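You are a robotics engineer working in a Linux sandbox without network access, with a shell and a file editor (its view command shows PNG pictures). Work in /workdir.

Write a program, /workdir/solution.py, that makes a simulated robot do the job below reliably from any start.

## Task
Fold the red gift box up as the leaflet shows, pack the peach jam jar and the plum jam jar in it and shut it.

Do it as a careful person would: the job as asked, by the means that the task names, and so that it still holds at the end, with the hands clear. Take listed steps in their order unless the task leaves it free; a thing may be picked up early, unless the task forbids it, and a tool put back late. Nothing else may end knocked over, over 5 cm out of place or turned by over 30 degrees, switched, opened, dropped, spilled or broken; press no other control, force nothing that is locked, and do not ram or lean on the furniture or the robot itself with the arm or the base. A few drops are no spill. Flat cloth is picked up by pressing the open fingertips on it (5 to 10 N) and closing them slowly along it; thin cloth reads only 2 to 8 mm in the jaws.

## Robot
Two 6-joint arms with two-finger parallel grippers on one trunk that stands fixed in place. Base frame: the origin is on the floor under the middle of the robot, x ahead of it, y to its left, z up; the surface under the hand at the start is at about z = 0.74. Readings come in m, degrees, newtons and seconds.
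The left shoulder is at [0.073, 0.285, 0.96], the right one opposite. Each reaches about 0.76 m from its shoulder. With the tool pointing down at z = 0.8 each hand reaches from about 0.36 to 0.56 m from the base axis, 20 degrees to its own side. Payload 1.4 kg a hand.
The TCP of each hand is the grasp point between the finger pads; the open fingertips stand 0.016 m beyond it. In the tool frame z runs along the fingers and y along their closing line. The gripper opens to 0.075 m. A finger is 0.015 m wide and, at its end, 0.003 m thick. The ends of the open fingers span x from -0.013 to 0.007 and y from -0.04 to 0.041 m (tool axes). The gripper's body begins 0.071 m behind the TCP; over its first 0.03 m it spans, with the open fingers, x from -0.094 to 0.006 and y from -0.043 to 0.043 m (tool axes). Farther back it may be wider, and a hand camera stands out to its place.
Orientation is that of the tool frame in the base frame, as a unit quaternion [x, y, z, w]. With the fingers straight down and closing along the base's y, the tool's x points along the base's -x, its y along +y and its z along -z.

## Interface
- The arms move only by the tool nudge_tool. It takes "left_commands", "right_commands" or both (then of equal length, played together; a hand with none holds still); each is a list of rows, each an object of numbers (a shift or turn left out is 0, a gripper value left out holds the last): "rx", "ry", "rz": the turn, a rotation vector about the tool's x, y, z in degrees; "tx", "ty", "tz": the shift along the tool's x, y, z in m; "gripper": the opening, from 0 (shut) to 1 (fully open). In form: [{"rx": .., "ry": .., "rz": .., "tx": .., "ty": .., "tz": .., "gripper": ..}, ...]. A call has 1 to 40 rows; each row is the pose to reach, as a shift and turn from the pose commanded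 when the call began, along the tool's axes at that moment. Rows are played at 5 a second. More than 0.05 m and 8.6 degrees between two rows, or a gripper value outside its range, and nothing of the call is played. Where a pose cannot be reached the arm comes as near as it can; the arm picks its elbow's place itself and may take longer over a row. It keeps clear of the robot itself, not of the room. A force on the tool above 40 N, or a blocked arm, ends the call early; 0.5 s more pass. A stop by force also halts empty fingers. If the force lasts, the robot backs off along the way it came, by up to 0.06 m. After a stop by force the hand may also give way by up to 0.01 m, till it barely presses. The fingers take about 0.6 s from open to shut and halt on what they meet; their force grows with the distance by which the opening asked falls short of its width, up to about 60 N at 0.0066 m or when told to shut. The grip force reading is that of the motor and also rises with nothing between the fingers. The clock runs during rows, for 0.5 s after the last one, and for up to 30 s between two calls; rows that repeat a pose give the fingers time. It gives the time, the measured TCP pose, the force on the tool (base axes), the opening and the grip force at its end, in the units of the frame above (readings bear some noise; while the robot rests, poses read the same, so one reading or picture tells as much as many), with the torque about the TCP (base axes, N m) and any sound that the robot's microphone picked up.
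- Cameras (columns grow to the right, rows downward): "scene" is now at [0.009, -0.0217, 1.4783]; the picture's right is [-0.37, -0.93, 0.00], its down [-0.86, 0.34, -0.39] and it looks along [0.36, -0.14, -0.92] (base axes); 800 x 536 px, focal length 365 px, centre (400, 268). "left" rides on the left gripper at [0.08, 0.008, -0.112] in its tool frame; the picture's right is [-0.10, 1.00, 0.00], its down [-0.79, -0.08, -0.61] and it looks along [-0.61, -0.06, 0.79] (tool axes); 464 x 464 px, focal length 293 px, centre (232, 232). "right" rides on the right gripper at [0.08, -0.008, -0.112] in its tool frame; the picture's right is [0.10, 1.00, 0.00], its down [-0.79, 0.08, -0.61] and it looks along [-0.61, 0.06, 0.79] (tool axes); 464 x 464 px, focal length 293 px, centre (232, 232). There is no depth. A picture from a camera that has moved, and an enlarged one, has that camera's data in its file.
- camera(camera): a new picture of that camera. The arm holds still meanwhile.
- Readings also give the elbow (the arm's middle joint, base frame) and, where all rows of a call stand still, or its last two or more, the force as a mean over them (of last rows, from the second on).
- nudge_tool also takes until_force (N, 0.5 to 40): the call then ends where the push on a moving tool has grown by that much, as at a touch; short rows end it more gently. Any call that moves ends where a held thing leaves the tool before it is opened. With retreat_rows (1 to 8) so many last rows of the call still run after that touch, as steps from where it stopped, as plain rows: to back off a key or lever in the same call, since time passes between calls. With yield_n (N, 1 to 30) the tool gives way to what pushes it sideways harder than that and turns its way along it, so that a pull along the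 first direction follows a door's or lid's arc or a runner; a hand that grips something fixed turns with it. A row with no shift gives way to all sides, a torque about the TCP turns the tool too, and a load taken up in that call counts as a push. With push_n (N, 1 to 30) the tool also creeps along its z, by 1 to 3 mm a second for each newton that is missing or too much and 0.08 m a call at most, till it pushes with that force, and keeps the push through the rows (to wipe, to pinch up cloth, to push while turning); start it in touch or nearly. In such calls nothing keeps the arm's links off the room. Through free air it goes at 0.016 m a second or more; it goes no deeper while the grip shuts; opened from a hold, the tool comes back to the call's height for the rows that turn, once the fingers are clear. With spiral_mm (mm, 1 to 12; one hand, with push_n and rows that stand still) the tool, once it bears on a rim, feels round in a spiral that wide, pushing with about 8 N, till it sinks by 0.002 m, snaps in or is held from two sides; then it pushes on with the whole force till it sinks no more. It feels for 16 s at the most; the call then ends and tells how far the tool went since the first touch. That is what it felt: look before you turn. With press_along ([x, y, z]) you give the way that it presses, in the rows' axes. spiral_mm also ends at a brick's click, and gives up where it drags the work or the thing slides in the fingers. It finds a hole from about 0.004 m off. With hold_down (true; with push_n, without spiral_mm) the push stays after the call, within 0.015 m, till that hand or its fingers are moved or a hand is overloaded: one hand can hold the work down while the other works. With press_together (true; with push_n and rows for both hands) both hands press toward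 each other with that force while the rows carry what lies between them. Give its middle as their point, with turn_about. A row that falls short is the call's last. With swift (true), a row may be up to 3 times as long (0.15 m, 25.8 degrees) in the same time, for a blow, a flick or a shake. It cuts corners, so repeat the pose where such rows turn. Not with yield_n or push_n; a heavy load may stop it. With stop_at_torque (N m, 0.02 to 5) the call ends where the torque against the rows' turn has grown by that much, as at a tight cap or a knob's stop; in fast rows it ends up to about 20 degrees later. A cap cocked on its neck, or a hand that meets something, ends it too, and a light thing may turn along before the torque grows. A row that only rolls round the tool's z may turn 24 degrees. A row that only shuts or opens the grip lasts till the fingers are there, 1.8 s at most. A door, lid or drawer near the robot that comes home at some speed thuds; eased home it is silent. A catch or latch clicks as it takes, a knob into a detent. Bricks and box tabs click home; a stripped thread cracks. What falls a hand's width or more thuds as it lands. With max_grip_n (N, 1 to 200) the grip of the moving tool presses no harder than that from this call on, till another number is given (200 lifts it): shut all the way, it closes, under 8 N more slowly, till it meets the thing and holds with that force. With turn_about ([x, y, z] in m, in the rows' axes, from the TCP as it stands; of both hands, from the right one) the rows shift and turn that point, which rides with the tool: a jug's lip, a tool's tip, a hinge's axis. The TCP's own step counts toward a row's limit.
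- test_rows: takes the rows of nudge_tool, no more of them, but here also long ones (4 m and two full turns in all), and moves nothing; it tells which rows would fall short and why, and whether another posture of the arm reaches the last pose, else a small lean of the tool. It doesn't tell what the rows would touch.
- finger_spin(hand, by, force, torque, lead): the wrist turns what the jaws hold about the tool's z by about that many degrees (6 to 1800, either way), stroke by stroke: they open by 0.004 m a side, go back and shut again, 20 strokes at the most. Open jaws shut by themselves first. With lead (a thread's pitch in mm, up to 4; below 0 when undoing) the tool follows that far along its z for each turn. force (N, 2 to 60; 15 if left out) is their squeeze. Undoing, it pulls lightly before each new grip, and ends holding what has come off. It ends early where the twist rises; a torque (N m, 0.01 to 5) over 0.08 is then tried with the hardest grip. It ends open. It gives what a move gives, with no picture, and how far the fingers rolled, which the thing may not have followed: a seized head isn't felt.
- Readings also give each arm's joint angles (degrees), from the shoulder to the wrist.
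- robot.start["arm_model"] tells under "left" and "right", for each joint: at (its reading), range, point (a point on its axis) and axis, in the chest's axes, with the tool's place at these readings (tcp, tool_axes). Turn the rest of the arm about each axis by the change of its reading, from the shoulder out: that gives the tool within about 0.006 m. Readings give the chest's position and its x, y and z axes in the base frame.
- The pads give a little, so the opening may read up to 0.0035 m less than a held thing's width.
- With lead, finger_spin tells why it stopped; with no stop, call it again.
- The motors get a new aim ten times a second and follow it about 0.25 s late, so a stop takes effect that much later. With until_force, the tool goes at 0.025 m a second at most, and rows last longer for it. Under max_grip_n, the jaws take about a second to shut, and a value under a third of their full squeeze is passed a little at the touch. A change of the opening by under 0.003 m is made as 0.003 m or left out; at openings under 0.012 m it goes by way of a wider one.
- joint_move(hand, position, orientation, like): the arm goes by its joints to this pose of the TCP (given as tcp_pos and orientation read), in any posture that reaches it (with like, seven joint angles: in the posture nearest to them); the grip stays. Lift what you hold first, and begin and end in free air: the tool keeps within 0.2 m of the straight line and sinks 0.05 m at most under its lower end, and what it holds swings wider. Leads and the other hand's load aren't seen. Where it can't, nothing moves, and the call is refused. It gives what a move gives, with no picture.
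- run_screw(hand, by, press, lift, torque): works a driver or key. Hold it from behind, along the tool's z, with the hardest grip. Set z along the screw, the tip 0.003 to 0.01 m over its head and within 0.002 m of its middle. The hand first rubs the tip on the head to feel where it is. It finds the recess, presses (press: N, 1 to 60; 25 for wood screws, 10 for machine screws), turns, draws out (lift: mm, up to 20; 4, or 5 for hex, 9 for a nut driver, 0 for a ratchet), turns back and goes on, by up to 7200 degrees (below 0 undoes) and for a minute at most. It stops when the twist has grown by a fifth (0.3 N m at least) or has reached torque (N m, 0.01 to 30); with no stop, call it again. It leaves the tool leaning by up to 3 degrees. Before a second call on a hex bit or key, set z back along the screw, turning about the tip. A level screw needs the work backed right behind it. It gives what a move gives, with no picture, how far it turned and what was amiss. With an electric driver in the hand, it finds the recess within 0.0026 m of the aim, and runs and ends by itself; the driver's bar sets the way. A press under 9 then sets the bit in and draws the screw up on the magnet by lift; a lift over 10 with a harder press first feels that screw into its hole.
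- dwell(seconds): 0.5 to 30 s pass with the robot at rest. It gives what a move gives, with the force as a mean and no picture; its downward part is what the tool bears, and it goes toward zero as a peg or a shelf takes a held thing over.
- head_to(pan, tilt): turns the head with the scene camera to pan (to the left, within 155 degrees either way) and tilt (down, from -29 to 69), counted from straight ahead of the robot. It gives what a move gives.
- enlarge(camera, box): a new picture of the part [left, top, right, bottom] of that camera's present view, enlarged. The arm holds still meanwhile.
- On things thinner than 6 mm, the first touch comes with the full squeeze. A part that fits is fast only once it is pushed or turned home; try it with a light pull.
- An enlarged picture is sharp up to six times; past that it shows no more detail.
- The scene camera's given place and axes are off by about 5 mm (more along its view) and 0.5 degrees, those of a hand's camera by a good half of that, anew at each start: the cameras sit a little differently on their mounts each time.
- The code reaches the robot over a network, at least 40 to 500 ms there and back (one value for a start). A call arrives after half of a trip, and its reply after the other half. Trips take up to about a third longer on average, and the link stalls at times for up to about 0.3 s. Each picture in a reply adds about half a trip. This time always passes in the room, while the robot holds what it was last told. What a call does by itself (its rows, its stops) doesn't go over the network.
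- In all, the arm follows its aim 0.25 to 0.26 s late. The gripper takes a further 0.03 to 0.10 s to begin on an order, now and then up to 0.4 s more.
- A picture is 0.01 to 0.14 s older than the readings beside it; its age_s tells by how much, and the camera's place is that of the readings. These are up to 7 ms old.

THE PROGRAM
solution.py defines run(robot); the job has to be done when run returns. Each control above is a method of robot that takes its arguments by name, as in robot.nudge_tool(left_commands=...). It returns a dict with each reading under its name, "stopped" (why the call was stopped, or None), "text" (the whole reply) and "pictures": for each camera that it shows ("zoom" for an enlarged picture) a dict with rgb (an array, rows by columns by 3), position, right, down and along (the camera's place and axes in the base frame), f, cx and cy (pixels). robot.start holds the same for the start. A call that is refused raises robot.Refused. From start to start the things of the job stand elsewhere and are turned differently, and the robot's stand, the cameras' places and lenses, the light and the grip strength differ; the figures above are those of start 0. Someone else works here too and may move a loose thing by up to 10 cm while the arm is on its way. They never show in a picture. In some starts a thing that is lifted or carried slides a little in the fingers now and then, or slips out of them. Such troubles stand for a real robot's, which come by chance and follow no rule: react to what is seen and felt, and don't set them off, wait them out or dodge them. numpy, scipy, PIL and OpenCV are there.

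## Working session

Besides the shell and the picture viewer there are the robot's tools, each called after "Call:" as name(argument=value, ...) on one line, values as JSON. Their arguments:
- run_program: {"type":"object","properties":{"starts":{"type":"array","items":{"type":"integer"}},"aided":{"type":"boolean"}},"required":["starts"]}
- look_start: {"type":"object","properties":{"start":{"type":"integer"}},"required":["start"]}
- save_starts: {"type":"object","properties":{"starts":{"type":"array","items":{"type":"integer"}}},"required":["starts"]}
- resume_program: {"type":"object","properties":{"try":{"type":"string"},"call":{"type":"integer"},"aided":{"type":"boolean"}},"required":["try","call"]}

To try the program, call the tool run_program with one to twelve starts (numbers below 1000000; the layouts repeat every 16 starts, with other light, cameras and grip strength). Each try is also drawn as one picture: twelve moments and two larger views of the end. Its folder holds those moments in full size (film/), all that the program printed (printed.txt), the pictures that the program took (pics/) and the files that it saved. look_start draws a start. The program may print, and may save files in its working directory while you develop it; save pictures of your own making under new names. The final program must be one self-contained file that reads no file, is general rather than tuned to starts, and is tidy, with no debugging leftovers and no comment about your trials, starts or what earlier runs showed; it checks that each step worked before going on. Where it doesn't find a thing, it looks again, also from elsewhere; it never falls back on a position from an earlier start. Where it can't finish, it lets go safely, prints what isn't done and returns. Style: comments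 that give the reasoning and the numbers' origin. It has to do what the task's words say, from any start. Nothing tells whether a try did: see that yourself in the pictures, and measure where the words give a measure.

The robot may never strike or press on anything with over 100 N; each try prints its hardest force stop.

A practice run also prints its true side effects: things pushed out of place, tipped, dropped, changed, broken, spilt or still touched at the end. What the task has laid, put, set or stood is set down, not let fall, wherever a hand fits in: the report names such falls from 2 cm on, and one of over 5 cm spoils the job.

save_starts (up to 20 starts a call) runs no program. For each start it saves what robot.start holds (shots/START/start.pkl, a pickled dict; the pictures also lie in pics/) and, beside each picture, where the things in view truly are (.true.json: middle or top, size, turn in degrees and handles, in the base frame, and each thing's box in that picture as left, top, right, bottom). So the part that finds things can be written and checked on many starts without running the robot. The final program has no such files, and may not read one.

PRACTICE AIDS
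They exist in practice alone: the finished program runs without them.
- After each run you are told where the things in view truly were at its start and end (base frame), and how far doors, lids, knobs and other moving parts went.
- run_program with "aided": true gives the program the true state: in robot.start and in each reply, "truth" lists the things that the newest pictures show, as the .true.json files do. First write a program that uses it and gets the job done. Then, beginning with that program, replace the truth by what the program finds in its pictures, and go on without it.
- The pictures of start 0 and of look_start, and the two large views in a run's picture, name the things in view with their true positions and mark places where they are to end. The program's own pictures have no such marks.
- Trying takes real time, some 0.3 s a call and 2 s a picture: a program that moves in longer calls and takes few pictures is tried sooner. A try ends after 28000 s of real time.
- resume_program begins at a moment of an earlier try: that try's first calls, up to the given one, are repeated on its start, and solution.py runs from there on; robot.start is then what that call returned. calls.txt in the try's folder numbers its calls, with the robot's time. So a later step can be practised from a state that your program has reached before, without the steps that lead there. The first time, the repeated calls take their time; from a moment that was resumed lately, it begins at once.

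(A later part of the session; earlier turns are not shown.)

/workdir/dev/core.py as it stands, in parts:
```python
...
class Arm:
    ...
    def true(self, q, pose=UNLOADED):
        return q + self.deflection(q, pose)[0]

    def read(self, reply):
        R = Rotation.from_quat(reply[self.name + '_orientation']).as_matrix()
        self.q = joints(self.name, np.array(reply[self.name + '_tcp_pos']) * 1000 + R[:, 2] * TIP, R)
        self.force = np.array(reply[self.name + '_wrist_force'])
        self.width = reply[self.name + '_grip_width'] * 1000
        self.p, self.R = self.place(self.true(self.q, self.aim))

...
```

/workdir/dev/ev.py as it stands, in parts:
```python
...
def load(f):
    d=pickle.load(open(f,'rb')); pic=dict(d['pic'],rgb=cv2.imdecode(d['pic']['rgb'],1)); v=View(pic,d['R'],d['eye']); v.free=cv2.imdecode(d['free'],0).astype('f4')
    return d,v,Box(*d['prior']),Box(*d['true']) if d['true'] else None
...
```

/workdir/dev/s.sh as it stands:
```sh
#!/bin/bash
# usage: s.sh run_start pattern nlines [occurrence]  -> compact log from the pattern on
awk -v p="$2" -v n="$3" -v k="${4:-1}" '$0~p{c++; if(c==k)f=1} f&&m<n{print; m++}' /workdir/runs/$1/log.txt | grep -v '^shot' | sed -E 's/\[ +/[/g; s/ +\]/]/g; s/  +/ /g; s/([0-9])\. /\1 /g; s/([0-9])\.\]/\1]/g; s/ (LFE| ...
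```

View /workdir/pics/m.png

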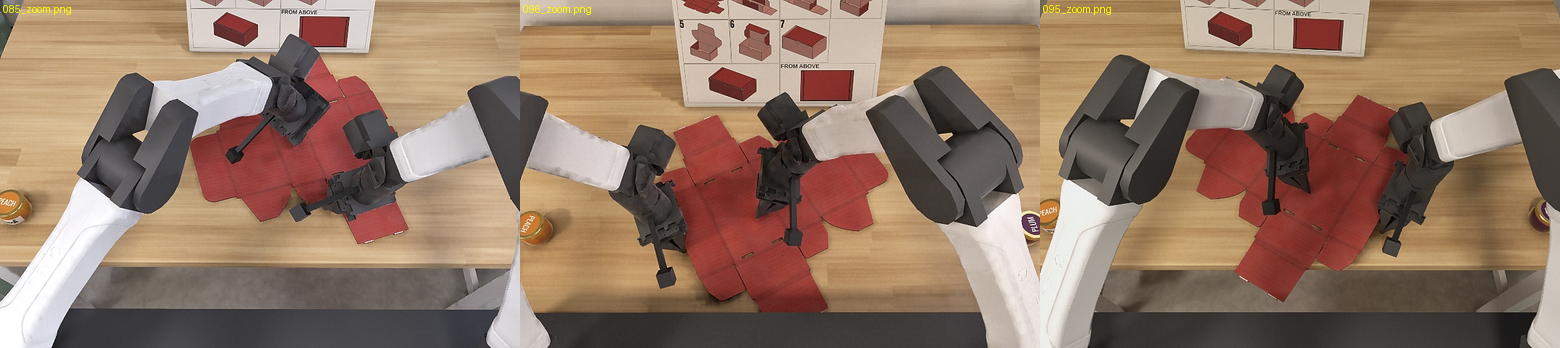

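```bash
cd /workdir && W=170 dev/s.sh 060_start126 '== shut_lid' 62 | grep -v -E '^wing (1|2|3|4|5|6|7|8|9)[0-9]* ' | sed -E 's/ (LI|LO|LT|RI|RO|RT)=[0-9]+//g'
```

```text
== shut_lid_right call 275 t656 cpu34 [380 4] -91 front=88 LFE=94 LBE=95 RFE=94 RBE=100 
FIT shut_lid.hold [45, -1] 
see confirm 32 0.66 [1.2 0.8] -0.0 {'RI': 7, 'LFE': 4, 'RT': -10}
 TEXT ['heard: click, click']
pinched l t665 tip [-66.4 57.1 150.5] err [-0.4 -0.2 0.5] F [-0.8 -1.6 1.1] w2.4/55 | | box [-0 -1] 0 0
FIT shut_lid.first_wing [20, 1] 
wing flat r t685 tip [41.3 50.7 136.3] err [1.3 -3 1.3] F [0.4 -1.5 0.2] w8.1/17 | RW=172 | box [-0 -2] -1 0
FIT shut_lid.second_wing [30, -1] 
wing flat l t704 tip [-41.2 50.6 135.8] err [-1.2 -3.1 0.8] F [-1 -2.7 -0.1] w7.5/55 | LW=172 RW=172 | box [-0 -2] 0 0
lowered r t707 tip [39.6 4.8 113.1] err [-0.4 -1.9 1.3] F [1.5 0.8 3.7] w8.4/18 | LW=172 lid=45 RW=172 | box [-0 -0] 1 0
wing free l t709 tip [-114.2 6.4 111] err [0.8 -0.3 -0.8] F [0.2 0.2 -0.5] w19.8/0 | LW=99 lid=45 RW=172 | box [-0 3] -1 0
FIT shut_lid.tuck [15, 1] 
tuck 41 l t722 tip [-40.1 -31.8 168.4] err [1.9 8.3 11.8] F [1.2 0.2 5.3] w42.3/0 | LW=99 lid=49 RW=172 tuck=9 | box [-0 2] 1 1
tuck 83 l t724 tip [-36.1 -3.2 155.2] err [5.9 22.1 22.9] F [-1 -1.1 8.4] w60.3/0 | LW=99 lid=49 RW=172 | box [-2 -3] 0 0
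tuck 118 l t726 tip [-37.6 16.4 131.8] err [4.4 24.5 14.1] F [-1.9 -1.5 0.6] w56.7/0 | LW=99 lid=46 RW=172 | box [-10 -16] -1 0
tuck stop l t727 tip [-38.5 22.8 132.4] err [3.5 30.9 14.8] F [-1.3 0.2 -1.1] w56.7/0 | LW=99 lid=44 RW=172 | box [-15 -31] 2 0
forked l t729 tip [-38.4 5.4 126] err [3.6 21 9.9] F [-0 2.9 2.2] w43.2/0 | LW=99 lid=44 RW=172 | box [-14 -23] 2 0
wing free r t732 tip [114.8 5.6 110.1] err [-0.2 -1.2 -1.7] F [-0.4 0.3 -1.2] w19.8/0 | LW=99 lid=45 RW=103 | box [-14 -26] 6 0
tuck in l t734 tip [-37 -18.1 100.9] err [5 8.3 9.5] F [-0.4 0.9 2] w43.2/0 | LW=99 lid=76 RW=103 | box [-14 -27] 6 0
pressed l t738 tip [-42.1 -51.6 81.6] err [-0.1 -0.2 19] F [-2.9 -3 26.9] w65.1/0 | LW=99 lid=89 RW=103 | box [-16 -41] 11 0
pressed l t740 tip [-42.1 -51.5 81.6] err [-0.1 -0.1 19] F [-2 -3.2 26.3] w65.1/0 | LW=99 lid=89 RW=103 | box [-16 -41] 11 0
left l t742 tip [-43.9 -50.9 91.5] err [-1.9 0.5 -1.1] F [-0.3 0.8 0.6] w65.7/0 | LW=99 lid=85 RW=103 | box [-16 -41] 11 0
see look 33 0.34 [-2.5 2.9] -0.3 {'LFE': 8, 'RFE': 5, 'RT': -10}
see look 34 0.64 [0.7 1.9] -0.3 {'LFE': 9, 'RFE': 5, 'RT': -9}
== slide call 318 t752 cpu39 [340 24] -80 lid=38 tuck=65 LFE=98 LBE=95 LW=98 RFE=95 RBE=100 RW=102 
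PIC 319 LW=99
TROUBLE slide Unfit('box') t752 [('slide', 1330)]
see look 35 0.79 [1 0.2] -0.3 {'LT': -3, 'LFE': 9, 'RFE': 4, 'RT': -9, 'LW': -4}
== slide call 323 t757 cpu41 [341 22] -80 lid=53 LFE=99 LBE=97 LW=95 RFE=94 RBE=101 RW=102 
PIC 324 LW=99
TROUBLE slide Unfit('box') t757 [('slide', 1330)]
see look 36 0.79 [1 0.2] -0.3 {'LT': -5, 'LFE': 9, 'RFE': 3, 'LI': -3, 'RT': -10, 'LW': -4}
== slide call 328 t761 cpu42 [341 22] -80 lid=53 LFE=99 LBE=98 LW=95 RFE=93 RBE=101 RW=105 
PIC 329 LW=99
TROUBLE slide Unfit('box') t761 [('slide', 1330)]
see look 37 0.80 [1 0.2] -0.3 {'LT': -6, 'LFE': 9, 'RFE': 4, 'LI': -4, 'RT': -10, 'LW': -4}
== slide call 333 t765 cpu43 [341 22] -80 lid=53 LFE=99 LBE=98 LW=95 RFE=94 RBE=101 RW=105 
PIC 334 LW=99
TROUBLE slide Unfit('box') t765 [('slide', 1330)]
see look 38 0.79 [1 0.2] -0.3 {'LT': -6, 'LFE': 10, 'RFE': 4, 'LI': -4, 'RT': -11, 'LW': -4}
== slide call 338 t769 cpu45 [341 22] -80 lid=53 LFE=99 LBE=98 LW=95 RFE=93 RBE=101 RW=105 
PIC 339 LW=99
TROUBLE slide Unfit('box') t769 [('slide', 1330)]
see look 39 0.80 [1 0.2] -0.3 {'LT': -7, 'LFE': 10, 'RFE': 3, 'LI': -4, 'RT': -11, 'LW': -4}
== slide call 343 t773 cpu46 [341 22] -80 lid=53 LFE=99 LBE=99 LW=95 RFE=93 RBE=101 RW=105 
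PIC 344 LW=99
TROUBLE slide Unfit('box') t773 [('slide', 1330)]
see look 40 0.79 [1 0.2] -0.3 {'LT': -7, 'LFE': 10, 'RFE': 4, 'LI': -3, 'RT': -12, 'LW': -4}
== slide call 348 t777 cpu48 [341 22] -80 lid=53 LFE=100 LBE=99 LW=95 RFE=93 RBE=101 RW=105 
PIC 349 LW=99
```

```bash
cd /workdir && W=190 dev/s.sh 060_start115 '== raise_back_ear' 40; W=190 dev/s.sh 060_start118 '== pack_jar' 16;  W=190 dev/s.sh 060_start119 '== pack_jar' 22 | tail -12; grep -E '^==' runs/060_start119/log.txt | head -4 | cut -c1-200
```

```text
== raise_back_ear_right call 171 t427 cpu25 [309 -1] -90 front=86 
FIT raise_panel.work [[90, 82], [-30, 85], 'right', [0.34, -0.41, -0.85], 40, 16] 
see confirm 21 0.88 [-0 -0] 0.2 {'LBE': 13}
brace l t439 tip [-30.2 85.9 8.9] err [-0.2 0.9 3.4] F [0.4 -1.5 20.5] w40.0/0 | front=86 LBE=76 | box [0 0] 0 0
FIT raise_panel.work.<lambda> [[-1.0, 0.0, 0.0], 0] 
lifted r t451 tip [116.3 81.8 27.2] err [5 -0.2 -8.1] F [6.4 0.2 1.5] w40.5/4 | LBE=76 RBE=27 | box [0 0] 0 0
let go r t454 tip [130 81.9 26.9] err [-0.8 -0 -1.3] F [-0.7 1.3 0.4] w40.0/0 | LBE=76 RBE=9 | box [0 0] 0 0
FIT raise_panel.work.<lambda> [[-1.0, 0.0, 0.0], 0] 
flat r t464 tip [55.9 81.7 8.6] err [1.4 -0.2 1] F [0.4 -0.2 7.7] w0.0/44 | front=86 LBE=76 RBE=172 | box [0 0] 0 0
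rest r t468 tip [104.2 81.1 66.5] err [0.3 -0.9 -1.5] F [-0.2 -2 0.2] w0.0/44 | front=86 LBE=76 RBE=95 | box [0 0] 0 0
see look 22 0.94 [0.4 0] 0.2 {'RT': 3}
== raise_back_ear_left call 187 t477 cpu28 [309 -1] -90 front=86 lid=3 LBE=76 RBE=95 RT=3 
FIT raise_panel.work [[-90, 82], [30, 85], 'left', [0.34, 0.41, -0.85], 40, 16] 
see confirm 23 0.93 [0.5 -0.2] 0.3 {'RO': -3, 'lid': 3, 'RT': 4}
brace r t489 tip [30.3 84.7 8.1] err [0.3 -0.2 3.2] F [1 -0.7 17.8] w40.0/0 | front=86 LBE=76 | box [0 -0] 0 0
FIT raise_panel.work.<lambda> [[-1.0, 0.0, -0.0], 0] 
flat l t499 tip [-55.2 81.5 10.1] err [-0.7 -0.4 3.1] F [-2.1 -0.8 8.6] w0.0/44 | front=86 LBE=172 | box [0 -0] 0 0
rest l t502 tip [-103.9 81.2 64.5] err [-0 -0.7 -2.9] F [0.6 -0.1 -0.4] w0.0/44 | LBE=100 | box [0 -0] 0 0
see look 24 0.93 [0.4 -0.1] 0.2 {'RT': 3}
== raise_walls call 199 t512 cpu30 [309 -2] -90 front=86 lid=4 LBE=100 RT=3 
PIC 200
TROUBLE raise_walls Unfit('box') t512 [('raise_walls', 1613), ('raise_back', 1518)]
see look 25 0.93 [0.3 -0.2] 0.3 {'RT': 4}
== raise_walls call 204 t515 cpu35 [309 -2] -90 front=86 lid=3 LBE=101 RT=4 
PIC 205
TROUBLE raise_walls Unfit('box') t515 [('raise_walls', 1613), ('raise_back', 1518)]
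see look 26 0.94 [0.4 -0.2] 0.2 {'RT': 4}
== raise_walls call 209 t523 cpu40 [309 -2] -90 front=86 lid=3 LBE=101 RT=4 
PIC 210
TROUBLE raise_walls Unfit('box') t523 [('raise_walls', 1613), ('raise_back', 1518)]
see look 27 0.92 [0.4 -0.2] 0.3 {'RT': 4}
== raise_walls call 214 t531 cpu45 [309 -2] -90 front=86 lid=3 LBE=101 RT=4 
PIC 215
TROUBLE raise_walls Unfit('box') t531 [('raise_walls', 1613), ('raise_back', 1518)]
see look 28 0.93 [0.4 -0.2] 0.3 {'RT': 4}
== raise_walls call 219 t539 cpu50 [309 -2] -90 front=86 lid=3 LBE=101 RT=4 
PIC 220
TROUBLE raise_walls Unfit('box') t539 [('raise_walls', 1613), ('raise_back', 1518)]
see look 29 0.92 [0.5 -0.2] 0.3 {'RT': 4}
== raise_walls call 224 t546 cpu55 [309 -2] -90 front=86 lid=3 LBE=101 RT=4 
== pack_jar_peach_left call 267 t702 cpu43 [387 -1] -91 LBE=95 LO=89 LT=80 LI=98 RFE=93 RBE=93 RO=89 RT=80 RI=99 
FIT pack_jar.carry [26, -30] 
jar seen peach 0.69 vs scene [1 -2] vs truth [1.5 -1.7]
jar l t713 tip [-448.4 -60.9 13.7] err [0.3 -0.2 -1.3] F [-0.2 -0.2 -0.2] w52.8/29 | LI=90 LO=90 LT=90 RI=90 RO=90 RT=90 | box [1 -1] 0 0
see confirm 29 0.71 [1 0.8] 0.2 {'RFE': 4, 'LI': 8, 'RI': 9, 'LT': -12, 'LBE': 6, 'RT': -10}
above l t722 tip [-33.4 -4.2 97.1] err [-2.4 -4.2 -2.9] F [0.7 -1.1 -1.9] w52.8/29 | LI=90 LO=90 LT=90 RI=90 RT=90 | box [1 -1] 0 0
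see confirm 30 0.66 [1 0.4] 0.1 {'LI': 8, 'RI': 9, 'LT': -12, 'LBE': 5, 'RT': -10}
down l t726 tip [-33.4 -4.7 17.8] err [-2.4 -4.7 0.8] F [-1.4 -0.6 2.3] w52.8/28 | LI=90 LO=90 LT=90 RI=90 RO=90 RT=90 | box [1 -1] 0 0
see look 31 0.72 [1.9 0.8] 0.1 {'RFE': 4, 'LI': 8, 'RI': 8, 'LT': -12, 'RT': -11}
== pack_jar_plum_right call 280 t733 cpu44 [387 -1] -91 LBE=95 LO=89 LT=78 LI=97 RFE=94 RBE=94 RO=89 RT=79 RI=98 
PIC 281 LI=90 LO=90 LT=90 RI=90 RO=90 RT=90
TROUBLE pack_jar Unfit('joint limit') t733 [('pack_jar', 1647)]
see look 32 0.73 [1.9 0.8] 0.1 {'RFE': 5, 'LI': 7, 'RI': 8, 'LT': -13, 'RT': -11}
== pack_jar_plum_right call 285 t740 cpu47 [387 -1] -91 LBE=95 LO=89 LT=77 LI=97 RFE=94 RBE=95 RO=89 RT=79 RI=98 
PIC 286 LI=90 LO=90 LT=90 RI=90 RO=90 RT=90
TROUBLE pack_jar Unfit('joint limit') t740 [('pack_jar', 1647)]
jar seen peach 0.68 vs scene [-1 1] vs truth [4.6 1.2]
jar l t618 tip [-455.5 -33.3 14.1] err [0.7 -0.8 -0.9] F [0.3 -0.8 0.4] w52.4/28 | LI=100 LO=90 LT=79 RI=91 RO=90 RT=88 | box [0 -2] 0 0
see confirm 27 0.71 [2.2 0.2] -0.2 {'RFE': 5, 'LFE': 5, 'LI': -3, 'RI': 5, 'RT': -10}
above l t626 tip [-33.7 -3.8 94.7] err [-2.7 -3.8 -5.3] F [-1.2 -0.2 -1.8] w52.4/28 | front=88 LI=100 LO=90 LT=79 RI=91 RT=88 | box [0 -2] 0 0
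see confirm 28 0.66 [2.3 0.1] -0.2 {'RFE': 6, 'LFE': 5, 'LI': -4, 'RI': 5, 'RT': -10}
down l t629 tip [-34.5 -4.8 16.3] err [-3.5 -4.8 -0.7] F [-0.3 0.1 2.2] w52.4/28 | front=88 LI=100 LO=90 LT=79 RI=91 RO=90 RT=88 | box [0 -2] 0 0
see look 29 0.72 [1.6 0.4] 0.2 {'RFE': 5, 'LFE': 6, 'LI': -3, 'RI': 5, 'RT': -11}
== pack_jar_plum_right call 278 t636 cpu35 [387 -6] -88 front=88 LFE=95 LBE=96 LO=89 LT=78 LI=97 RFE=94 RBE=96 RO=89 RT=77 RI=96 
FIT pack_jar.carry [26, -60] 
jar seen plum 0.76 vs scene [0 0] vs truth [1.5 -2.1]
 TEXT ["right hand out of reach, approached as far as the arm can: row 4 (row 4: the arm would meet the robot's body; short by 0.008 m and 0.0 degrees)"]
PIC 282 front=88 LI=100 LO=90 LT=79 RI=91 RO=90 RT=88
== calibrate call 7 t3 cpu1 [391. -88.] 179  | jars {} 
== shift_jar_peach_left call 48 t79 cpu7 [391. -88.] 179  | jars {} 
== begin_folding call 57 t97 cpu7 [391. -88.] 179  | jars {'peach': [6.0, 0.0]} 
== slide call 73 t148 cpu11 [392. -93.] 179 front=84 LFE=-26 RFE=-29 | jars {'peach': [6.0, 0.0]} 
```

```bash
cd /workdir && for s in 112 116 121 124 127 125; do echo "## $s"; grep -E '^(lowered|tuck|forked|wing free|pressed|left l)|FIT shut_lid.tuck' runs/060_start$s/log.txt | head -12 | awk '!/^pressed/||!p++' | sed -E 's/\[ +/[/g; s/ +\]/]/g; s/  +/ /g; s/([0-9])\. /\1 /g; s/([0-9])\.\]/\1]/g; s/ (LFE|RFE|LBE|RBE|LI|LO|LT|RI|RO|RT)=[0-9]+//g; s/ (back|front)=(8[0-9]|9[0-9])//g; s/ t[0-9]+ / /' | cut -c1-170; done
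```

```text
## 112
lowered r tip [39.7 7.6 115.6] err [-0.3 -2.9 2.2] F [3.2 -0.4 3.4] w7.9/48 | LW=172 lid=43 RW=172 | box [-2 1] 0 0
wing free l tip [-114.4 9.5 111.8] err [0.6 -0.9 -1.7] F [0 0.8 0.6] w20.5/0 | LW=99 lid=43 RW=172 | box [-2 3] -1 0
FIT shut_lid.tuck [15, 1] 
tuck 41 l tip [-43.5 -40.5 160.1] err [-1.5 -5 -0.2] F [-0.4 -0.1 5] w41.8/0 | LW=99 lid=44 RW=172 tuck=38 | box [-3 3] -1 0
tuck 83 l tip [-45.3 -28.3 132.3] err [-3.3 -6.6 -3.4] F [1.3 -2.1 2.5] w56.8/1 | LW=99 lid=44 RW=172 tuck=78 | box [-4 3] -2 0
tuck 118 l tip [-46.7 -7.9 116.8] err [-4.7 -2.8 -3.7] F [-0.7 -4 0.5] w57.2/2 | LW=99 lid=43 RW=172 tuck=111 | box [-3 3] -4 0
tuck stop l tip [-47.7 -4.8 117.9] err [-5.7 0.3 -2.6] F [-0.4 -5.2 0.7] w57.2/2 | LW=99 lid=43 RW=172 tuck=115 | box [-4 2] -5 0
forked l tip [-44.8 -7.6 119.3] err [-2.8 4.9 0.3] F [-1.2 0 1.3] w42.9/2 | LW=99 lid=43 RW=172 tuck=112 | box [-3 5] -7 0
wing free r tip [114 9.2 111.2] err [-1 -1.2 -2.2] F [-0.6 0.9 -1.2] w19.8/0 | LW=99 lid=44 RW=103 tuck=110 | box [-2 6] -7 0
tuck in l tip [-45.2 -21.6 95.3] err [-3.2 2.6 0.7] F [-0.2 1 2.3] w42.9/1 | LW=99 lid=61 RW=103 tuck=107 | box [-2 6] -7 0
pressed l tip [-46 -53.2 58.6] err [-4 -4.2 -6.4] F [0.5 0.6 7.9] w66.7/2 | LW=99 lid=91 RW=103 tuck=88 | box [-3 4] -6 0
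## 116
lowered r tip [44.1 6 111.9] err [4.1 -1.8 -0.4] F [1.4 -0.6 1.4] w7.4/49 | LW=172 lid=44 RW=172 | box [1 -3] 1 0
wing free l tip [-115.7 5.3 106] err [-0.7 -2.5 -6.3] F [0.1 0.2 -0.1] w19.6/0 | LW=100 lid=44 RW=172 | box [-0 -3] 0 0
FIT shut_lid.tuck [15, 1] 
tuck 41 l tip [-42.1 -44 156.2] err [-0.1 -5.1 -1.5] F [-0.2 -0 4.5] w41.8/0 | LW=100 lid=45 RW=172 tuck=43 | box [-1 -3] 0 0
tuck 83 l tip [-43.5 -29.6 128.7] err [-1.5 -5.3 -4.6] F [0.2 -2.5 3.2] w59.2/0 | LW=100 lid=45 RW=172 tuck=88 | box [-1 -4] 0 1
tuck 118 l tip [-44.4 -13.2 117.5] err [-2.4 -5.9 -1] F [-1.1 -5.5 0.6] w56.7/2 | LW=100 lid=45 RW=172 tuck=115 | box [-1 -4] -2 0
tuck stop l tip [-45.5 -12.7 117.2] err [-3.5 -5.4 -1.2] F [-1.5 -6.2 2.2] w56.9/2 | LW=100 lid=45 RW=172 tuck=115 | box [-1 -4] -3 0
forked l tip [-43.8 -13 115.9] err [-1.8 1.7 -1.1] F [-1.7 -0.3 2] w44.1/4 | LW=100 lid=45 RW=172 tuck=115 | box [-1 0] -6 0
wing free r tip [114.6 5.2 110.1] err [-0.4 -2.5 -2.2] F [0.4 -0.3 -0.9] w20.3/0 | LW=100 lid=45 RW=104 tuck=115 | box [-0 1] -5 0
tuck in l tip [-44.5 -23.4 93.2] err [-2.5 2.5 0.9] F [-1 0.2 2.9] w43.6/2 | LW=100 lid=63 RW=103 tuck=114 | box [-0 1] -5 0
pressed l tip [-45.8 -49.9 61.1] err [-3.8 0.9 -2.1] F [0.9 0.4 9.5] w66.4/2 | LW=100 lid=91 RW=103 tuck=88 | box [-1 -2] -4 0
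## 121
lowered r tip [40.9 9.6 116.1] err [0.9 -2.6 1.9] F [0.4 0.7 1] w7.6/48 | LW=172 lid=42 RW=172 | box [0 0] 0 0
wing free l tip [-113.9 13.1 112.9] err [1.1 0.9 -1.2] F [-0.1 0.7 -0.3] w20.2/0 | LW=101 lid=42 RW=172 | box [-0 3] -1 0
FIT shut_lid.tuck [15, 1] 
tuck 41 l tip [-42.7 -37.7 161.7] err [-0.7 -4.4 -0.4] F [0.8 0.2 4.8] w41.2/0 | LW=100 lid=43 RW=172 tuck=43 | box [-1 4] -1 0
tuck 83 l tip [-43.8 -25 134.8] err [-1.8 -5 -2.4] F [-0.2 -2 3.2] w56.8/1 | LW=100 lid=42 RW=172 tuck=82 | box [-1 3] -2 0
tuck 118 l tip [-44.7 -5.9 119.9] err [-2.7 -2.3 -1.9] F [-2 -6 0.2] w57.3/2 | LW=100 lid=41 RW=172 tuck=115 | box [-1 3] -3 0
tuck stop l tip [-46.3 -4.7 119.6] err [-4.3 -1.2 -2.2] F [-0.9 -4.8 0.8] w54.7/2 | LW=100 lid=42 RW=172 tuck=115 | box [-1 3] -6 0
forked l tip [-44.2 -6.6 121.4] err [-2.2 4.3 1] F [0.1 0.8 1.6] w42.8/2 | LW=100 lid=42 RW=172 tuck=114 | box [-0 6] -8 0
wing free r tip [114.6 11.6 112.1] err [-0.4 -0.6 -2] F [-1.1 -1.9 0.3] w20.5/0 | LW=100 lid=42 RW=103 tuck=114 | box [1 7] -7 0
tuck in l tip [-44.5 -19.4 98.4] err [-2.5 3.7 2.4] F [0.7 2.2 1.4] w42.8/2 | LW=100 lid=59 RW=103 tuck=112 | box [1 7] -7 0
pressed l tip [-46 -51.8 60.3] err [-4 -4 -5.9] F [0.3 1.4 7.9] w66.0/2 | LW=100 lid=91 RW=103 tuck=88 | box [-0 4] -6 0
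## 124
lowered r tip [40 4.8 114.1] err [-0 -1.9 2.3] F [1.7 1.3 0.4] w8.1/50 | LW=172 lid=45 RW=172 | box [0 -4] -1 0
wing free l tip [-115.2 4.8 110.3] err [-0.2 -1.8 -1.5] F [1.4 0 -2.1] w20.6/0 | LW=100 lid=45 RW=172 | box [0 -2] -1 0
FIT shut_lid.tuck [15, 1] 
tuck 41 l tip [-44.3 -43.6 155] err [-2.3 -3.3 -1.4] F [-1.1 -1 3.9] w42.6/0 | LW=100 lid=46 RW=172 tuck=42 | box [-1 -2] -1 0
tuck 83 l tip [-45.2 -29.9 129.3] err [-3.2 -4.5 -2.8] F [-1.3 -2.3 2.8] w60.0/1 | LW=100 lid=46 RW=172 tuck=80 | box [-1 -2] -2 0
tuck 118 l tip [-46.1 -10.2 115.2] err [-4.1 -2 -2.3] F [-1.2 -4.3 0.4] w57.4/1 | LW=100 lid=45 RW=172 tuck=113 | box [-1 -2] -4 0
tuck stop l tip [-46.9 -8.4 115.1] err [-4.9 -0.2 -2.4] F [-0.2 -4.5 1.3] w57.4/2 | LW=100 lid=45 RW=172 tuck=115 | box [-1 -3] -6 0
forked l tip [-44.1 -12.2 118.1] err [-2.1 3.5 2.1] F [-0.6 -0.2 2.4] w44.4/1 | LW=100 lid=47 RW=172 tuck=106 | box [0 3] -8 0
wing free r tip [114.8 6 110.5] err [-0.2 -0.6 -1.3] F [-0.4 -0.4 -0.5] w20.0/0 | LW=100 lid=47 RW=103 tuck=106 | box [1 4] -7 0
tuck in l tip [-42.9 -22.5 98] err [-0.9 4.1 6.7] F [-0.3 0.5 3.3] w43.8/1 | LW=100 lid=60 RW=103 tuck=107 | box [1 4] -7 0
pressed l tip [-44.3 -53.2 60.6] err [-2.3 -1.7 -1.9] F [0.5 -0.6 10.8] w66.4/1 | LW=99 lid=91 RW=103 tuck=88 | box [0 -3] -4 0
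## 127
lowered r tip [39.8 3.5 114.1] err [-0.2 -2.9 2.4] F [1.8 0.3 1.7] w7.4/50 | LW=172 lid=45 RW=172 | box [-0 -2] 0 0
wing free l tip [-115.8 5.7 110.9] err [-0.8 -0.6 -0.7] F [1 0.1 -2] w19.8/0 | LW=100 lid=45 RW=172 | box [-1 -1] 0 0
FIT shut_lid.tuck [15, 1] 
tuck 41 l tip [-42.7 -43.3 156.8] err [-0.7 -2.6 0.6] F [0.9 -0.2 4.2] w42.4/0 | LW=100 lid=46 RW=172 tuck=42 | box [-1 -1] 0 0
tuck 83 l tip [-44.4 -29.7 131] err [-2.4 -4 -0.9] F [2.2 -1.5 2.9] w58.3/1 | LW=100 lid=46 RW=172 tuck=82 | box [-2 -2] -1 0
tuck 118 l tip [-45 -10.5 117.3] err [-3 -2 -0] F [-1.1 -3.6 0.7] w57.8/2 | LW=100 lid=45 RW=172 tuck=115 | box [-1 -2] -2 0
tuck stop l tip [-46.3 -9.6 117] err [-4.3 -1.1 -0.3] F [-0.7 -4.6 1.8] w57.8/2 | LW=100 lid=46 RW=172 tuck=115 | box [-1 -2] -4 0
forked l tip [-44.1 -10.6 117.3] err [-2.1 5.4 1.6] F [-2.3 -0.9 1.6] w43.9/2 | LW=100 lid=45 RW=172 tuck=114 | box [-1 3] -6 0
wing free r tip [114.2 5.4 110.2] err [-0.8 -1 -1.5] F [-0.9 1.7 -1.8] w20.3/0 | LW=100 lid=45 RW=103 tuck=113 | box [-0 3] -6 0
tuck in l tip [-43.9 -23.1 94] err [-1.9 3.6 2.9] F [-0.2 -0.6 2.5] w43.7/2 | LW=100 lid=63 RW=103 tuck=110 | box [-0 3] -6 0
pressed l tip [-44.5 -51.2 61] err [-2.5 0.5 -1.3] F [-0.5 0.4 9.8] w66.7/2 | LW=100 lid=91 RW=103 tuck=88 | box [-1 -3] -3 0
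## 125
lowered r tip [41.6 11.2 115.9] err [1.6 -2.7 1.1] F [2.5 0.8 1.7] w7.8/55 | LW=172 lid=42 RW=172 | box [2 1] -1 0
wing free l tip [-114 12.3 113.4] err [1 -1.7 -1.4] F [1.3 -2 -1] w20.1/0 | LW=99 lid=41 RW=172 | box [1 3] -2 0
FIT shut_lid.tuck [15, 1] 
tuck 41 l tip [-42.9 -34.5 163.5] err [-0.9 -3.4 -0.3] F [0.9 -0.4 3.9] w40.3/0 | LW=99 lid=42 RW=172 tuck=43 | box [-1 3] -2 0
tuck 83 l tip [-43.7 -22 136.8] err [-1.7 -3.8 -2.1] F [0.1 -2.4 3.3] w57.6/1 | LW=99 lid=42 RW=172 tuck=84 | box [-1 2] -2 0
tuck 118 l tip [-43.7 -4.7 122.4] err [-1.7 -2.7 -0.7] F [-0.6 -3.8 1.2] w54.9/1 | LW=99 lid=42 RW=172 tuck=115 | box [-1 3] -3 0
tuck stop l tip [-44.1 -4.4 122.2] err [-2.1 -2.4 -0.9] F [-1.2 -5.7 0.7] w55.1/2 | LW=99 lid=41 RW=172 tuck=115 | box [-1 2] -4 0
forked l tip [-43.6 -4.6 123.5] err [-1.6 4.7 1.8] F [-0.3 0.9 1.2] w42.0/3 | LW=99 lid=41 RW=172 tuck=115 | box [-0 6] -6 0
wing free r tip [115.9 13.1 112.8] err [0.9 -0.8 -2] F [-1.5 0.4 0.5] w19.6/0 | LW=99 lid=41 RW=103 tuck=114 | box [1 7] -6 0
tuck in l tip [-44 -17.5 101] err [-2 4.5 3.6] F [-0.3 0.2 0.9] w41.8/2 | LW=99 lid=58 RW=103 tuck=113 | box [1 7] -6 0
pressed l tip [-44.8 -47.9 68.1] err [-2.8 -1.3 0.8] F [0.6 -0.6 12] w66.5/1 | LW=99 lid=86 RW=103 tuck=51 | box [-0 0] -3 0
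```

```bash
cd /workdir && cat dev/dry.py; ls runs/060_start115/ck runs/060_start118/ck | tr '\n' ' '
```

```text
import sys,pickle,json,os,collections,traceback,time,numpy as np
src=open('/workdir/solution.py').read(); os.makedirs(f'/tmp/d{os.getpid()}'); os.chdir(f'/tmp/d{os.getpid()}'); G={}; exec(compile(src,'/workdir/solution.py','exec'),G); G['DRY']=True
N=os.environ['ST']=sys.argv[1] if len(sys.argv)==2 else '2'
st=pickle.load(open(f'/workdir/shots/{N}/start.pkl','rb')); st['truth']=list({t['name']:t for f in('scene','left','right') for t in json.load(open(f'/workdir/shots/{N}/pics/000_{f}.true.json'))['things']}.values())
if len(sys.argv)>2:
    x,y,a=map(float,sys.argv[1:4]); st['truth'][0].update(centre=[x/1000,y/1000,.741],yaw=a); st['truth']=[t for t in st['truth'] if 'jar' not in t['name']]
class R:
    start=st; rows=0; calls=0
    def nudge_tool(s,**kw):
        for k,v in kw.items():
            if k.endswith('commands'):
                A=np.array([[0]*6]+[[r[c] for c in('tx','ty','tz','rx','ry','rz')] for r in v]); Rt=G['Rotation'].from_rotvec(A[:,3:],degrees=True)
                d=np.linalg.norm(np.diff(A[:,:3],axis=0),axis=1).max(); a=np.degrees((Rt[:-1].inv()*Rt[1:]).magnitude()).max()
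                if d>.05 or a>8.6: print('ROW TOO LONG',d,a)
        R.rows+=len(v) if isinstance(v,list) else max(len(x) for x in kw.values() if isinstance(x,list)); R.calls+=1
G['Bot'].note=lambda s,r:None
g=G; Rp=R
st['text']=''; R.Refused=KeyError; R.joint_move=lambda s,**k:None
def survey(b):
    b.box=g['true_state'](); b.room=float(os.environ.get('ROOM',[590,780,720,620,720,760,625,670,750,600,740,710,770,720,690,680][int(N)%16]))
    b.jars={k.split()[0]:g['gauged'](t) for k,t in g['TRUE'].items() if 'jar' in k}
G['survey']=survey; G['look']=lambda b,*a:None; G['confirm']=lambda b:None; G['find_jars']=lambda b,n:None; G['jarlog']=lambda *a:None
G['hand_view']=lambda b,n:(None,None); G['spot_jar']=lambda v,n,p,f:(p,1)
src_cal=G['calibrate']
class V:
    def search(s,*a): return None
def fakefit(*a): return None,None,np.zeros(1)
G['hand_view']=lambda b,n:(V(),None); G['fit']=fakefit
def shot(b,n,*a): b.arms[n].shots.append(0); G['log']('   no shot ok [] '+n); os.environ.get('SH') and G['log']('shot',n,b.arms[n].command.round(0),b.arms[n].aim.p.round(0))
G['shot']=shot
_tj=G['take_jar']
def take_jar(b,n,name,Rr,h):
    m=b.rehearsing; old=G['JAR_RADIUS']; _go=b.go
    def go(n,poses,**o):
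        _go(n,poses,**o)
        if o.get('max_grip_n')==30: b.arms[n].width=54
    b.go=go
    try: return _tj(b,n,name,Rr,h)
    finally: del b.go
G['take_jar']=take_jar
_pj=G['pack_jar']
def pack_jar(b,name,n): _pj(b,name,n); b.packed[name]=31*G['SIDE'][n]
G['pack_jar']=pack_jar
def trouble(b,w,e): raise e
G['trouble']=trouble

if os.environ.get('WHY'):
    old=G['Bot'].check
    def chk(b,state,moving,box,touch):
        try: old(b,state,moving,box,touch)
        except G['Unfit'] as e:
            fr=[f for f in traceback.extract_stack() if f.filename.endswith('solution.py')]
            if os.environ['WHY'] in [f.name for f in fr]:
                msg=''
                for n in moving:
                    pose,q,cmd,lag=state[n]; c,r=b.arms[n].balls(q,pose.opening); k0=touch
                    if str(e)=='box':
                        d=(box.distance(c)-r)[k0:]; i=d.argmin()+k0; R,t=box.frames(); loc=(c[i]-t[:,None])@R
                        bes=(loc[...,:2]@G['SIDES'][...,:2].transpose(0,2,1)-G['SIDES'][:,None,:,2]).max(2); ab=np.abs(loc[...,2]-1.5)-1.5
                        j=np.hypot(np.maximum(bes,0),np.maximum(ab,0)).argmin()
                        msg+=' %s ball%d %s d=%.1f %s'%(n,i,(pose.R.T@(c[i]-pose.p)).round(0),d.min(),G['PANELS'][j][0])
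                    if str(e)=='joint limit': msg+=' %s %s'%(n,cmd.round(0))
                    if str(e)=='table': i=(c[:,2]-r)[k0:].argmin()+k0; msg+=' ball%d z=%.0f'%(i,c[i,2]-r[i]-740)
                    if str(e)=='wrist load': msg+=' %s'%lag.round(0)
                    if str(e)=='own body': c,r=G['shape'](n,*cmd,pose.opening); dd=(np.hypot(np.maximum(c[:-9,0]-158,0),np.maximum(c[:-9,2]-888,0))-.85*r[:-9]); msg+=' ball%d %s %.0f'%(dd.argmin(),c[dd.argmin()].round(0),dd.min())
                    msg+=' tip %s'%(box.R.T@(pose.p-box.t)).round(0)
                if str(e)=='other arm':
                    (a,ra),(bb,rb)=[G['shape'](n,*state[n][1],state[n][0].opening) for n in state]; D=np.linalg.norm(a[:,None]-bb,axis=2)-ra[:,None]-rb
                    msg+=' balls %s d=%.0f'%(np.unravel_index(D.argmin(),D.shape),D.min())
                print('WHY',b.rehearsing,e,msg,[(f.name,f.lineno) for f in fr if f.name not in('first','run','main','go','move','<lambda>','<module>')][-2:],{k:round(box[k]) for k in G['PANEL'] if 'outer' in k or 'inner' in k or k in('lid','back','tuck') if abs(box[k])>1})
            raise
    G['Bot'].check=chk
if os.environ.get('LAG'):
    oldc=G['Bot'].check; LAGS={}
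    def chk2(b,state,moving,box,touch):
        oldc(b,state,moving,box,touch)
        if not b.rehearsing:
            k='/'.join([f.name for f in traceback.extract_stack() if f.filename.endswith('solution.py') and f.name not in('first','run','main','go','move','<lambda>','<module>','work')][-3:])
            for n in moving:
                l=state[n][3]
                (p0,R0),(p1,R1)=[G['chain'](n,q)[:2] for q in(state[n][2]-l,state[n][2])]; l=np.r_[np.linalg.norm(p1-R1[:,2]*16-p0+R0[:,2]*16),np.linalg.norm(G['rotvec'](R0.T@R1)),l,state[n][2]]
                if np.abs(l[0])>LAGS.get((k,n),[0])[0]: LAGS[k,n]=l
    G['Bot'].check=chk2
t0=time.time()
try: G['run'](R())
except Exception as e: print('Error',repr(e),[f.name for f in traceback.extract_tb(e.__traceback__) if f.name not in('first','<module>')][:8],traceback.extract_tb(e.__traceback__)[-1].lineno)
L=open('log.txt').read().split('\n'); c=collections.Counter()
for l in L:
    if l.startswith('FIT') and ('shoot' in l or 'lambda' in l): continue
    if l.startswith('   no'): c[l.split()[1]+':'+l.split('] ')[-1]]+=1
    else:
        if c and not os.environ.get('Q'): print('    no',dict(c))
        c.clear()
        print(l[:170])
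print('rows',R.rows,'calls',R.calls,'sim~',R.rows*.2+R.calls*.9,'cpu %.0f'%(time.time()-t0))
if os.environ.get('LAG'):
    for k,l in LAGS.items():
        if l[0]>float(os.environ['LAG']): print('LAG',k,l[:2],l[2:8],l[8:].round())
runs/060_start115/ck: 104.pkl 125.pkl 139.pkl 148.pkl 162.pkl 171.pkl 187.pkl 199.pkl 204.pkl 209.pkl 214.pkl 219.pkl 224.pkl 229.pkl 234.pkl 239.pkl 44.pkl 53.pkl 69.pkl 7.pkl 78.pkl 94.pkl  runs/060_start118/ck: 105.pkl 126.pkl 140.pkl 149.pkl 163.pkl 172.pkl 188.pkl 204.pkl 242.pkl 267.pkl 280.pkl 285.pkl 290.pkl 295.pkl 300.pkl 305.pkl 310.pkl 315.pkl 320.pkl 46.pkl 55.pkl 64.pkl 7.pkl 84.pkl 96.pkl 
```

```bash
cd /workdir && python3 - <<'E'
s=open('dev/dry.py').read()
s=s.replace("t0=time.time()\n","if os.environ.get('CK'):\n    run_,call_=os.environ['CK'].split(':'); G['main']=lambda r: G['work'](G['resume'](r,run_,int(call_)))\nt0=time.time()\n",1)
open('dev/dry.py','w').write(s)
E
export OMP_NUM_THREADS=1; CK=060_start115:199 WHY=stage python3 dev/dry.py 3 2>&1 | cut -c1-220 | head -20; CK=060_start118:280 WHY=carry python3 dev/dry.py 6 2>&1 | cut -c1-200 | head -16
```

```text
WHY quick joint limit  right [27. 68. 36. 89. 85. 25.] tip [ 89. 107.  76.] [('pinch', 1274), ('travel', 595)] {'back': -2, 'lid': 4, 'tuck': -2, 'right outer': -2}
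WHY quick box  right ball55 [  88.    0. -133.] d=-0.7 front tip [89. 95. 53.] [('raise_back', 1518), ('stage', 1511)] {'back': 48, 'lid': 4, 'tuck': -2, 'right outer': -2}
WHY quick box  right ball55 [  88.    0. -133.] d=-11.5 front tip [89. 95. 53.] [('raise_back', 1518), ('stage', 1511)] {'back': 48, 'lid': 4, 'tuck': -2, 'right outer': -2}
WHY quick box  right ball55 [  88.    0. -133.] d=-22.4 front tip [89. 95. 53.] [('raise_back', 1518), ('stage', 1511)] {'back': 48, 'lid': 4, 'tuck': -2, 'right outer': -2}
WHY quick box  right ball55 [  88.    0. -133.] d=-22.9 front tip [89. 99. 52.] [('raise_back', 1518), ('stage', 1511)] {'back': 44, 'lid': 4, 'tuck': -2, 'right outer': -2}
WHY quick box  right ball55 [  88.    0. -133.] d=-2.0 right front ear tip [89. 73. 50.] [('raise_back', 1518), ('stage', 1506)] {'back': 32, 'lid': 4, 'tuck': -2, 'right outer': -2}
WHY quick box  right ball55 [  88.    0. -133.] d=-5.0 right front ear tip [89. 76. 49.] [('raise_back', 1518), ('stage', 1506)] {'back': 29, 'lid': 4, 'tuck': -2, 'right outer': -2}
WHY quick box  right ball55 [  88.    0. -133.] d=-1.5 front tip [89. 81. 46.] [('raise_back', 1518), ('stage', 1506)] {'back': 22, 'lid': 4, 'tuck': -2, 'right outer': -2}
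WHY quick box  right ball55 [  88.    0. -133.] d=-1.4 front tip [89. 86. 44.] [('raise_back', 1518), ('stage', 1506)] {'back': 17, 'lid': 4, 'tuck': -2, 'right outer': -2}
WHY quick box  right ball55 [  88.    0. -133.] d=-2.1 front tip [89. 89. 41.] [('raise_back', 1518), ('stage', 1506)] {'back': 12, 'lid': 4, 'tuck': -2, 'right outer': -2}
WHY quick box  right ball55 [  88.    0. -133.] d=0.1 front tip [89. 93. 37.] [('raise_back', 1518), ('stage', 1506)] {'back': 6, 'lid': 4, 'tuck': -2, 'right outer': -2}
WHY quick box  right ball55 [  88.   -0. -133.] d=-0.2 front tip [89. 96. 34.] [('raise_back', 1518), ('stage', 1506)] {'lid': 4, 'tuck': -2, 'right outer': -2}
WHY quick box  right ball55 [  88.    0. -133.] d=-3.7 front tip [89. 98. 32.] [('stage', 1499), ('pinch', 1277)] {'back': -2, 'lid': 4, 'tuck': -2, 'right outer': -2}
Error Unfit('box') ['run', '<lambda>', 'work', 'trouble', 'work', 'raise_walls', 'raise_back'] 490
-- raise_walls [309.  -2.] -90 front=86 lid=4 LFE=89 LBE=100 RFE=89 RBE=92 RT=3
    no {'raise_back.stage:out of reach': 1, 'raise_back.stage:joint limit': 1, 'raise_back.stage:box': 12}

rows 0 calls 0 sim~ 0.0 cpu 0
WHY quick own body  ball55 [ 174. -452.  889.] -5 tip [450. -78.  69.] [('take_jar', 1361), ('travel', 595)] {'back': 89, 'left outer': 89, 'left inner': 97, 'right outer': 89, 'right inner': 98}
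WHY full box  right ball49 [-80.  31. -84.] d=-1.8 tuck tip [80.  6. 99.] [('park', 611), ('travel', 603)] {'back': 89, 'left outer': 89, 'left inner': 97, 'right outer': 89, 'right inner': 98}
WHY full box  right ball49 [-80.  31. -84.] d=-2.8 tuck tip [ 79.   7. 102.] [('park', 611), ('travel', 603)] {'back': 89, 'left outer': 89, 'left inner': 97, 'right outer': 89, 'right inner': 98}
WHY full box  right ball49 [-80.  31. -84.] d=1.4 tuck tip [ 80.   5. 140.] [('park', 611), ('travel', 603)] {'back': 89, 'left outer': 89, 'left inner': 97, 'right outer': 89, 'right inner': 98}
WHY full box  right ball49 [-80.  31. -84.] d=2.4 tuck tip [ 80.   6. 144.] [('park', 611), ('travel', 603)] {'back': 89, 'left outer': 89, 'left inner': 97, 'right outer': 89, 'right inner': 98}
WHY full joint limit  right [-35.  11.  85.  85.  89. -16.] tip [ 470. -111.  255.] [('park', 611), ('travel', 603)] {'back': 89, 'left outer': 89, 'left inner': 97, 'right outer': 89, 'right inner': 
WHY full box  right ball49 [-80.  31. -84.] d=0.9 tuck tip [ 87.   3. 136.] [('park', 611), ('travel', 603)] {'back': 89, 'left outer': 89, 'left inner': 97, 'right outer': 89, 'right inner': 98}
WHY full joint limit  right [-35.  11.  87.  84.  89. -16.] tip [ 470. -111.  250.] [('park', 611), ('travel', 603)] {'back': 89, 'left outer': 89, 'left inner': 97, 'right outer': 89, 'right inner': 
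WHY full joint limit  right [-46.  28.  68.  85.  90. -28.] tip [571. -98. 231.] [('park', 611), ('travel', 603)] {'back': 89, 'left outer': 89, 'left inner': 97, 'right outer': 89, 'right inner': 98}
WHY full joint limit  right [-35.  11.  87.  84.  89. -16.] tip [ 471. -110.  248.] [('park', 611), ('travel', 603)] {'back': 89, 'left outer': 89, 'left inner': 97, 'right outer': 89, 'right inner': 
WHY full joint limit  right [-45.  23.  74.  86.  89. -26.] tip [ 545. -108.  241.] [('park', 611), ('travel', 603)] {'back': 89, 'left outer': 89, 'left inner': 97, 'right outer': 89, 'right inner': 
WHY full box  right ball49 [-80.  31. -84.] d=-1.8 tuck tip [80.  6. 99.] [('park', 611), ('travel', 603)] {'back': 89, 'left outer': 89, 'left inner': 97, 'right outer': 89, 'right inner': 98}
WHY full box  right ball49 [-80.  31. -84.] d=-2.8 tuck tip [ 79.   7. 102.] [('park', 611), ('travel', 603)] {'back': 89, 'left outer': 89, 'left inner': 97, 'right outer': 89, 'right inner': 98}
WHY full box  right ball49 [-80.  31. -84.] d=1.4 tuck tip [ 80.   5. 140.] [('park', 611), ('travel', 603)] {'back': 89, 'left outer': 89, 'left inner': 97, 'right outer': 89, 'right inner': 98}
WHY full box  right ball49 [-80.  31. -84.] d=2.4 tuck tip [ 80.   6. 144.] [('park', 611), ('travel', 603)] {'back': 89, 'left outer': 89, 'left inner': 97, 'right outer': 89, 'right inner': 98}
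WHY full joint limit  right [-35.  11.  85.  85.  89. -16.] tip [ 470. -111.  255.] [('park', 611), ('travel', 603)] {'back': 89, 'left outer': 89, 'left inner': 97, 'right outer': 89, 'right inner': 
```

```bash
cd /workdir && grep -A60 '== pack_jar_plum' runs/060_start119/log.txt | grep -E 'FIT pack|TEXT|TROUBLE|^jar ' | cut -c1-230 | head -24; grep -l 'out of reach, appro' runs/0[56]*/log.txt | tr '\n' ' '; grep -h -o "row [0-9]*: [^;]*;" runs/059*/log.txt runs/060*/log.txt | sed 's/row [0-9]*: //' | sort | uniq -c
```

```text
FIT pack_jar.carry [26, -60] 
jar seen plum 0.75 vs scene [-1. -1.] vs truth [ 0.5 -3.1]
  TEXT ["right hand out of reach, approached as far as the arm can: row 4 (row 4: the arm would meet the robot's body; short by 0.007 m and 0.0 degrees)"]
TROUBLE pack_jar Failed('the arm fell short') t601 [('pack_jar', 1647), ('carry', 1636), ('take_jar', 1369), ('move', 574)]
FIT pack_jar.carry [26, 0] 
jar seen peach 0.68 vs scene [-1.  1.] vs truth [4.6 1.2]
jar l t618 tip [-455.5  -33.3   14.1] err [ 0.7 -0.8 -0.9] F [ 0.3 -0.8  0.4] w52.4/28 | LFE=90 LI=100 LO=90 LT=79 RFE=90 RI=91 RO=90 RT=88 | box [ 0. -2.] 0 0
FIT pack_jar.carry [26, -60] 
jar seen plum 0.76 vs scene [0. 0.] vs truth [ 1.5 -2.1]
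  TEXT ["right hand out of reach, approached as far as the arm can: row 4 (row 4: the arm would meet the robot's body; short by 0.008 m and 0.0 degrees)"]
TROUBLE pack_jar Failed('the arm fell short') t642 [('pack_jar', 1647), ('carry', 1636), ('take_jar', 1369), ('move', 574)]
FIT pack_jar.carry [26, -60] 
jar seen plum 0.75 vs scene [0. 0.] vs truth [ 1.5 -2.1]
  TEXT ["right hand out of reach, approached as far as the arm can: row 4 (row 4: the arm would meet the robot's body; short by 0.009 m and 0.0 degrees)"]
TROUBLE pack_jar Failed('the arm fell short') t656 [('pack_jar', 1647), ('carry', 1636), ('take_jar', 1369), ('move', 574)]
FIT pack_jar.carry [26, -60] 
jar seen plum 0.76 vs scene [-1.  0.] vs truth [ 0.5 -2.1]
  TEXT ["right hand out of reach, approached as far as the arm can: row 4 (row 4: the arm would meet the robot's body; short by 0.009 m and 0.0 degrees)"]
TROUBLE pack_jar Failed('the arm fell short') t670 [('pack_jar', 1647), ('carry', 1636), ('take_jar', 1369), ('move', 574)]
FIT pack_jar.carry [26, -60] 
jar seen plum 0.76 vs scene [0. 0.] vs truth [ 1.5 -2.1]
  TEXT ["right hand out of reach, approached as far as the arm can: row 4 (row 4: the arm would meet the robot's body; short by 0.008 m and 0.0 degrees)"]
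TROUBLE pack_jar Failed('the arm fell short') t684 [('pack_jar', 1647), ('carry', 1636), ('take_jar', 1369), ('move', 574)]
FIT pack_jar.carry [26, -60] 
runs/058_start0/log.txt runs/058_start4/log.txt runs/058_start9/log.txt runs/060_start119/log.txt       8 the arm would meet the robot's body;
```

```bash
cd /workdir && cat dev/body.py | head -30; python3 - <<'E'
import json
for s in range(16):
    t={t['name']:t for f in('scene','left','right') for t in json.load(open(f'/workdir/shots/{s}/pics/000_{f}.true.json'))['things']}
    print(s,[(k.split()[0],round(v['centre'][0]*1000),round(v['centre'][1]*1000)) for k,v in t.items()])
E
```

```text
import pickle,re,os,sys
os.chdir('/tmp'); exec(open('/workdir/dev/lib2.py').read())
D=pickle.load(open('/workdir/runs/032_start2/data.pkl','rb'))
rows=[]
for npre,W,t in D:
    m=re.search(r'\(row (\d+): ([^;]*); short by ([\d.]+) m',t)
    if not m:
        if 'every' not in t: print(t[:100])
        else: rows.append((0,Pose(*W[-1])))
        continue
    i=int(m[1])-1-npre
    if i<1 or 'body' not in m[2]: continue
    p,R=W[i]; rows.append((1,Pose(p+X*min(10,float(m[3])*1000),R)))
print(len(rows),sum(r[0] for r in rows))
pickle.dump([(a,w.p,w.R) for a,w in rows],open('/workdir/dev/body.pkl','wb'))
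def boxd(c,lo,hi):
    d=np.maximum(lo-c,c-hi); return np.linalg.norm(np.maximum(d,0),axis=-1)+np.minimum(d.max(-1),0)
from scipy.optimize import least_squares
C=np.array([balls('right',w)[0] for a,w in rows]); r=balls('right',rows[0][1])[1]; hit=np.array([a for a,w in rows])==1
keep=np.r_[0:17,len(r)-1]; C=C[:,keep]; r=r[keep]
def d(x): return boxd(C,np.array([-300,-x[3],x[1]]),np.array([x[0],x[3],x[2]]))-r-x[4:]
def f(x): m=d(x).min(1); return np.r_[np.where(hit,m,np.minimum(m,0)),x[4:]*.1]
s=least_squares(f,np.r_[140,850,920,450,r*0],loss='soft_l1',f_scale=3); print(s.x)
m=d(s.x); print(np.sort(m.min(1)[hit]).round(0)); print(np.sort(m.min(1)[~hit]).round(0)); print(np.bincount(m.argmin(1)[hit]))Traceback (most recent call last):
  File "<stdin>", line 4, in <module>
KeyError: 'centre'
```

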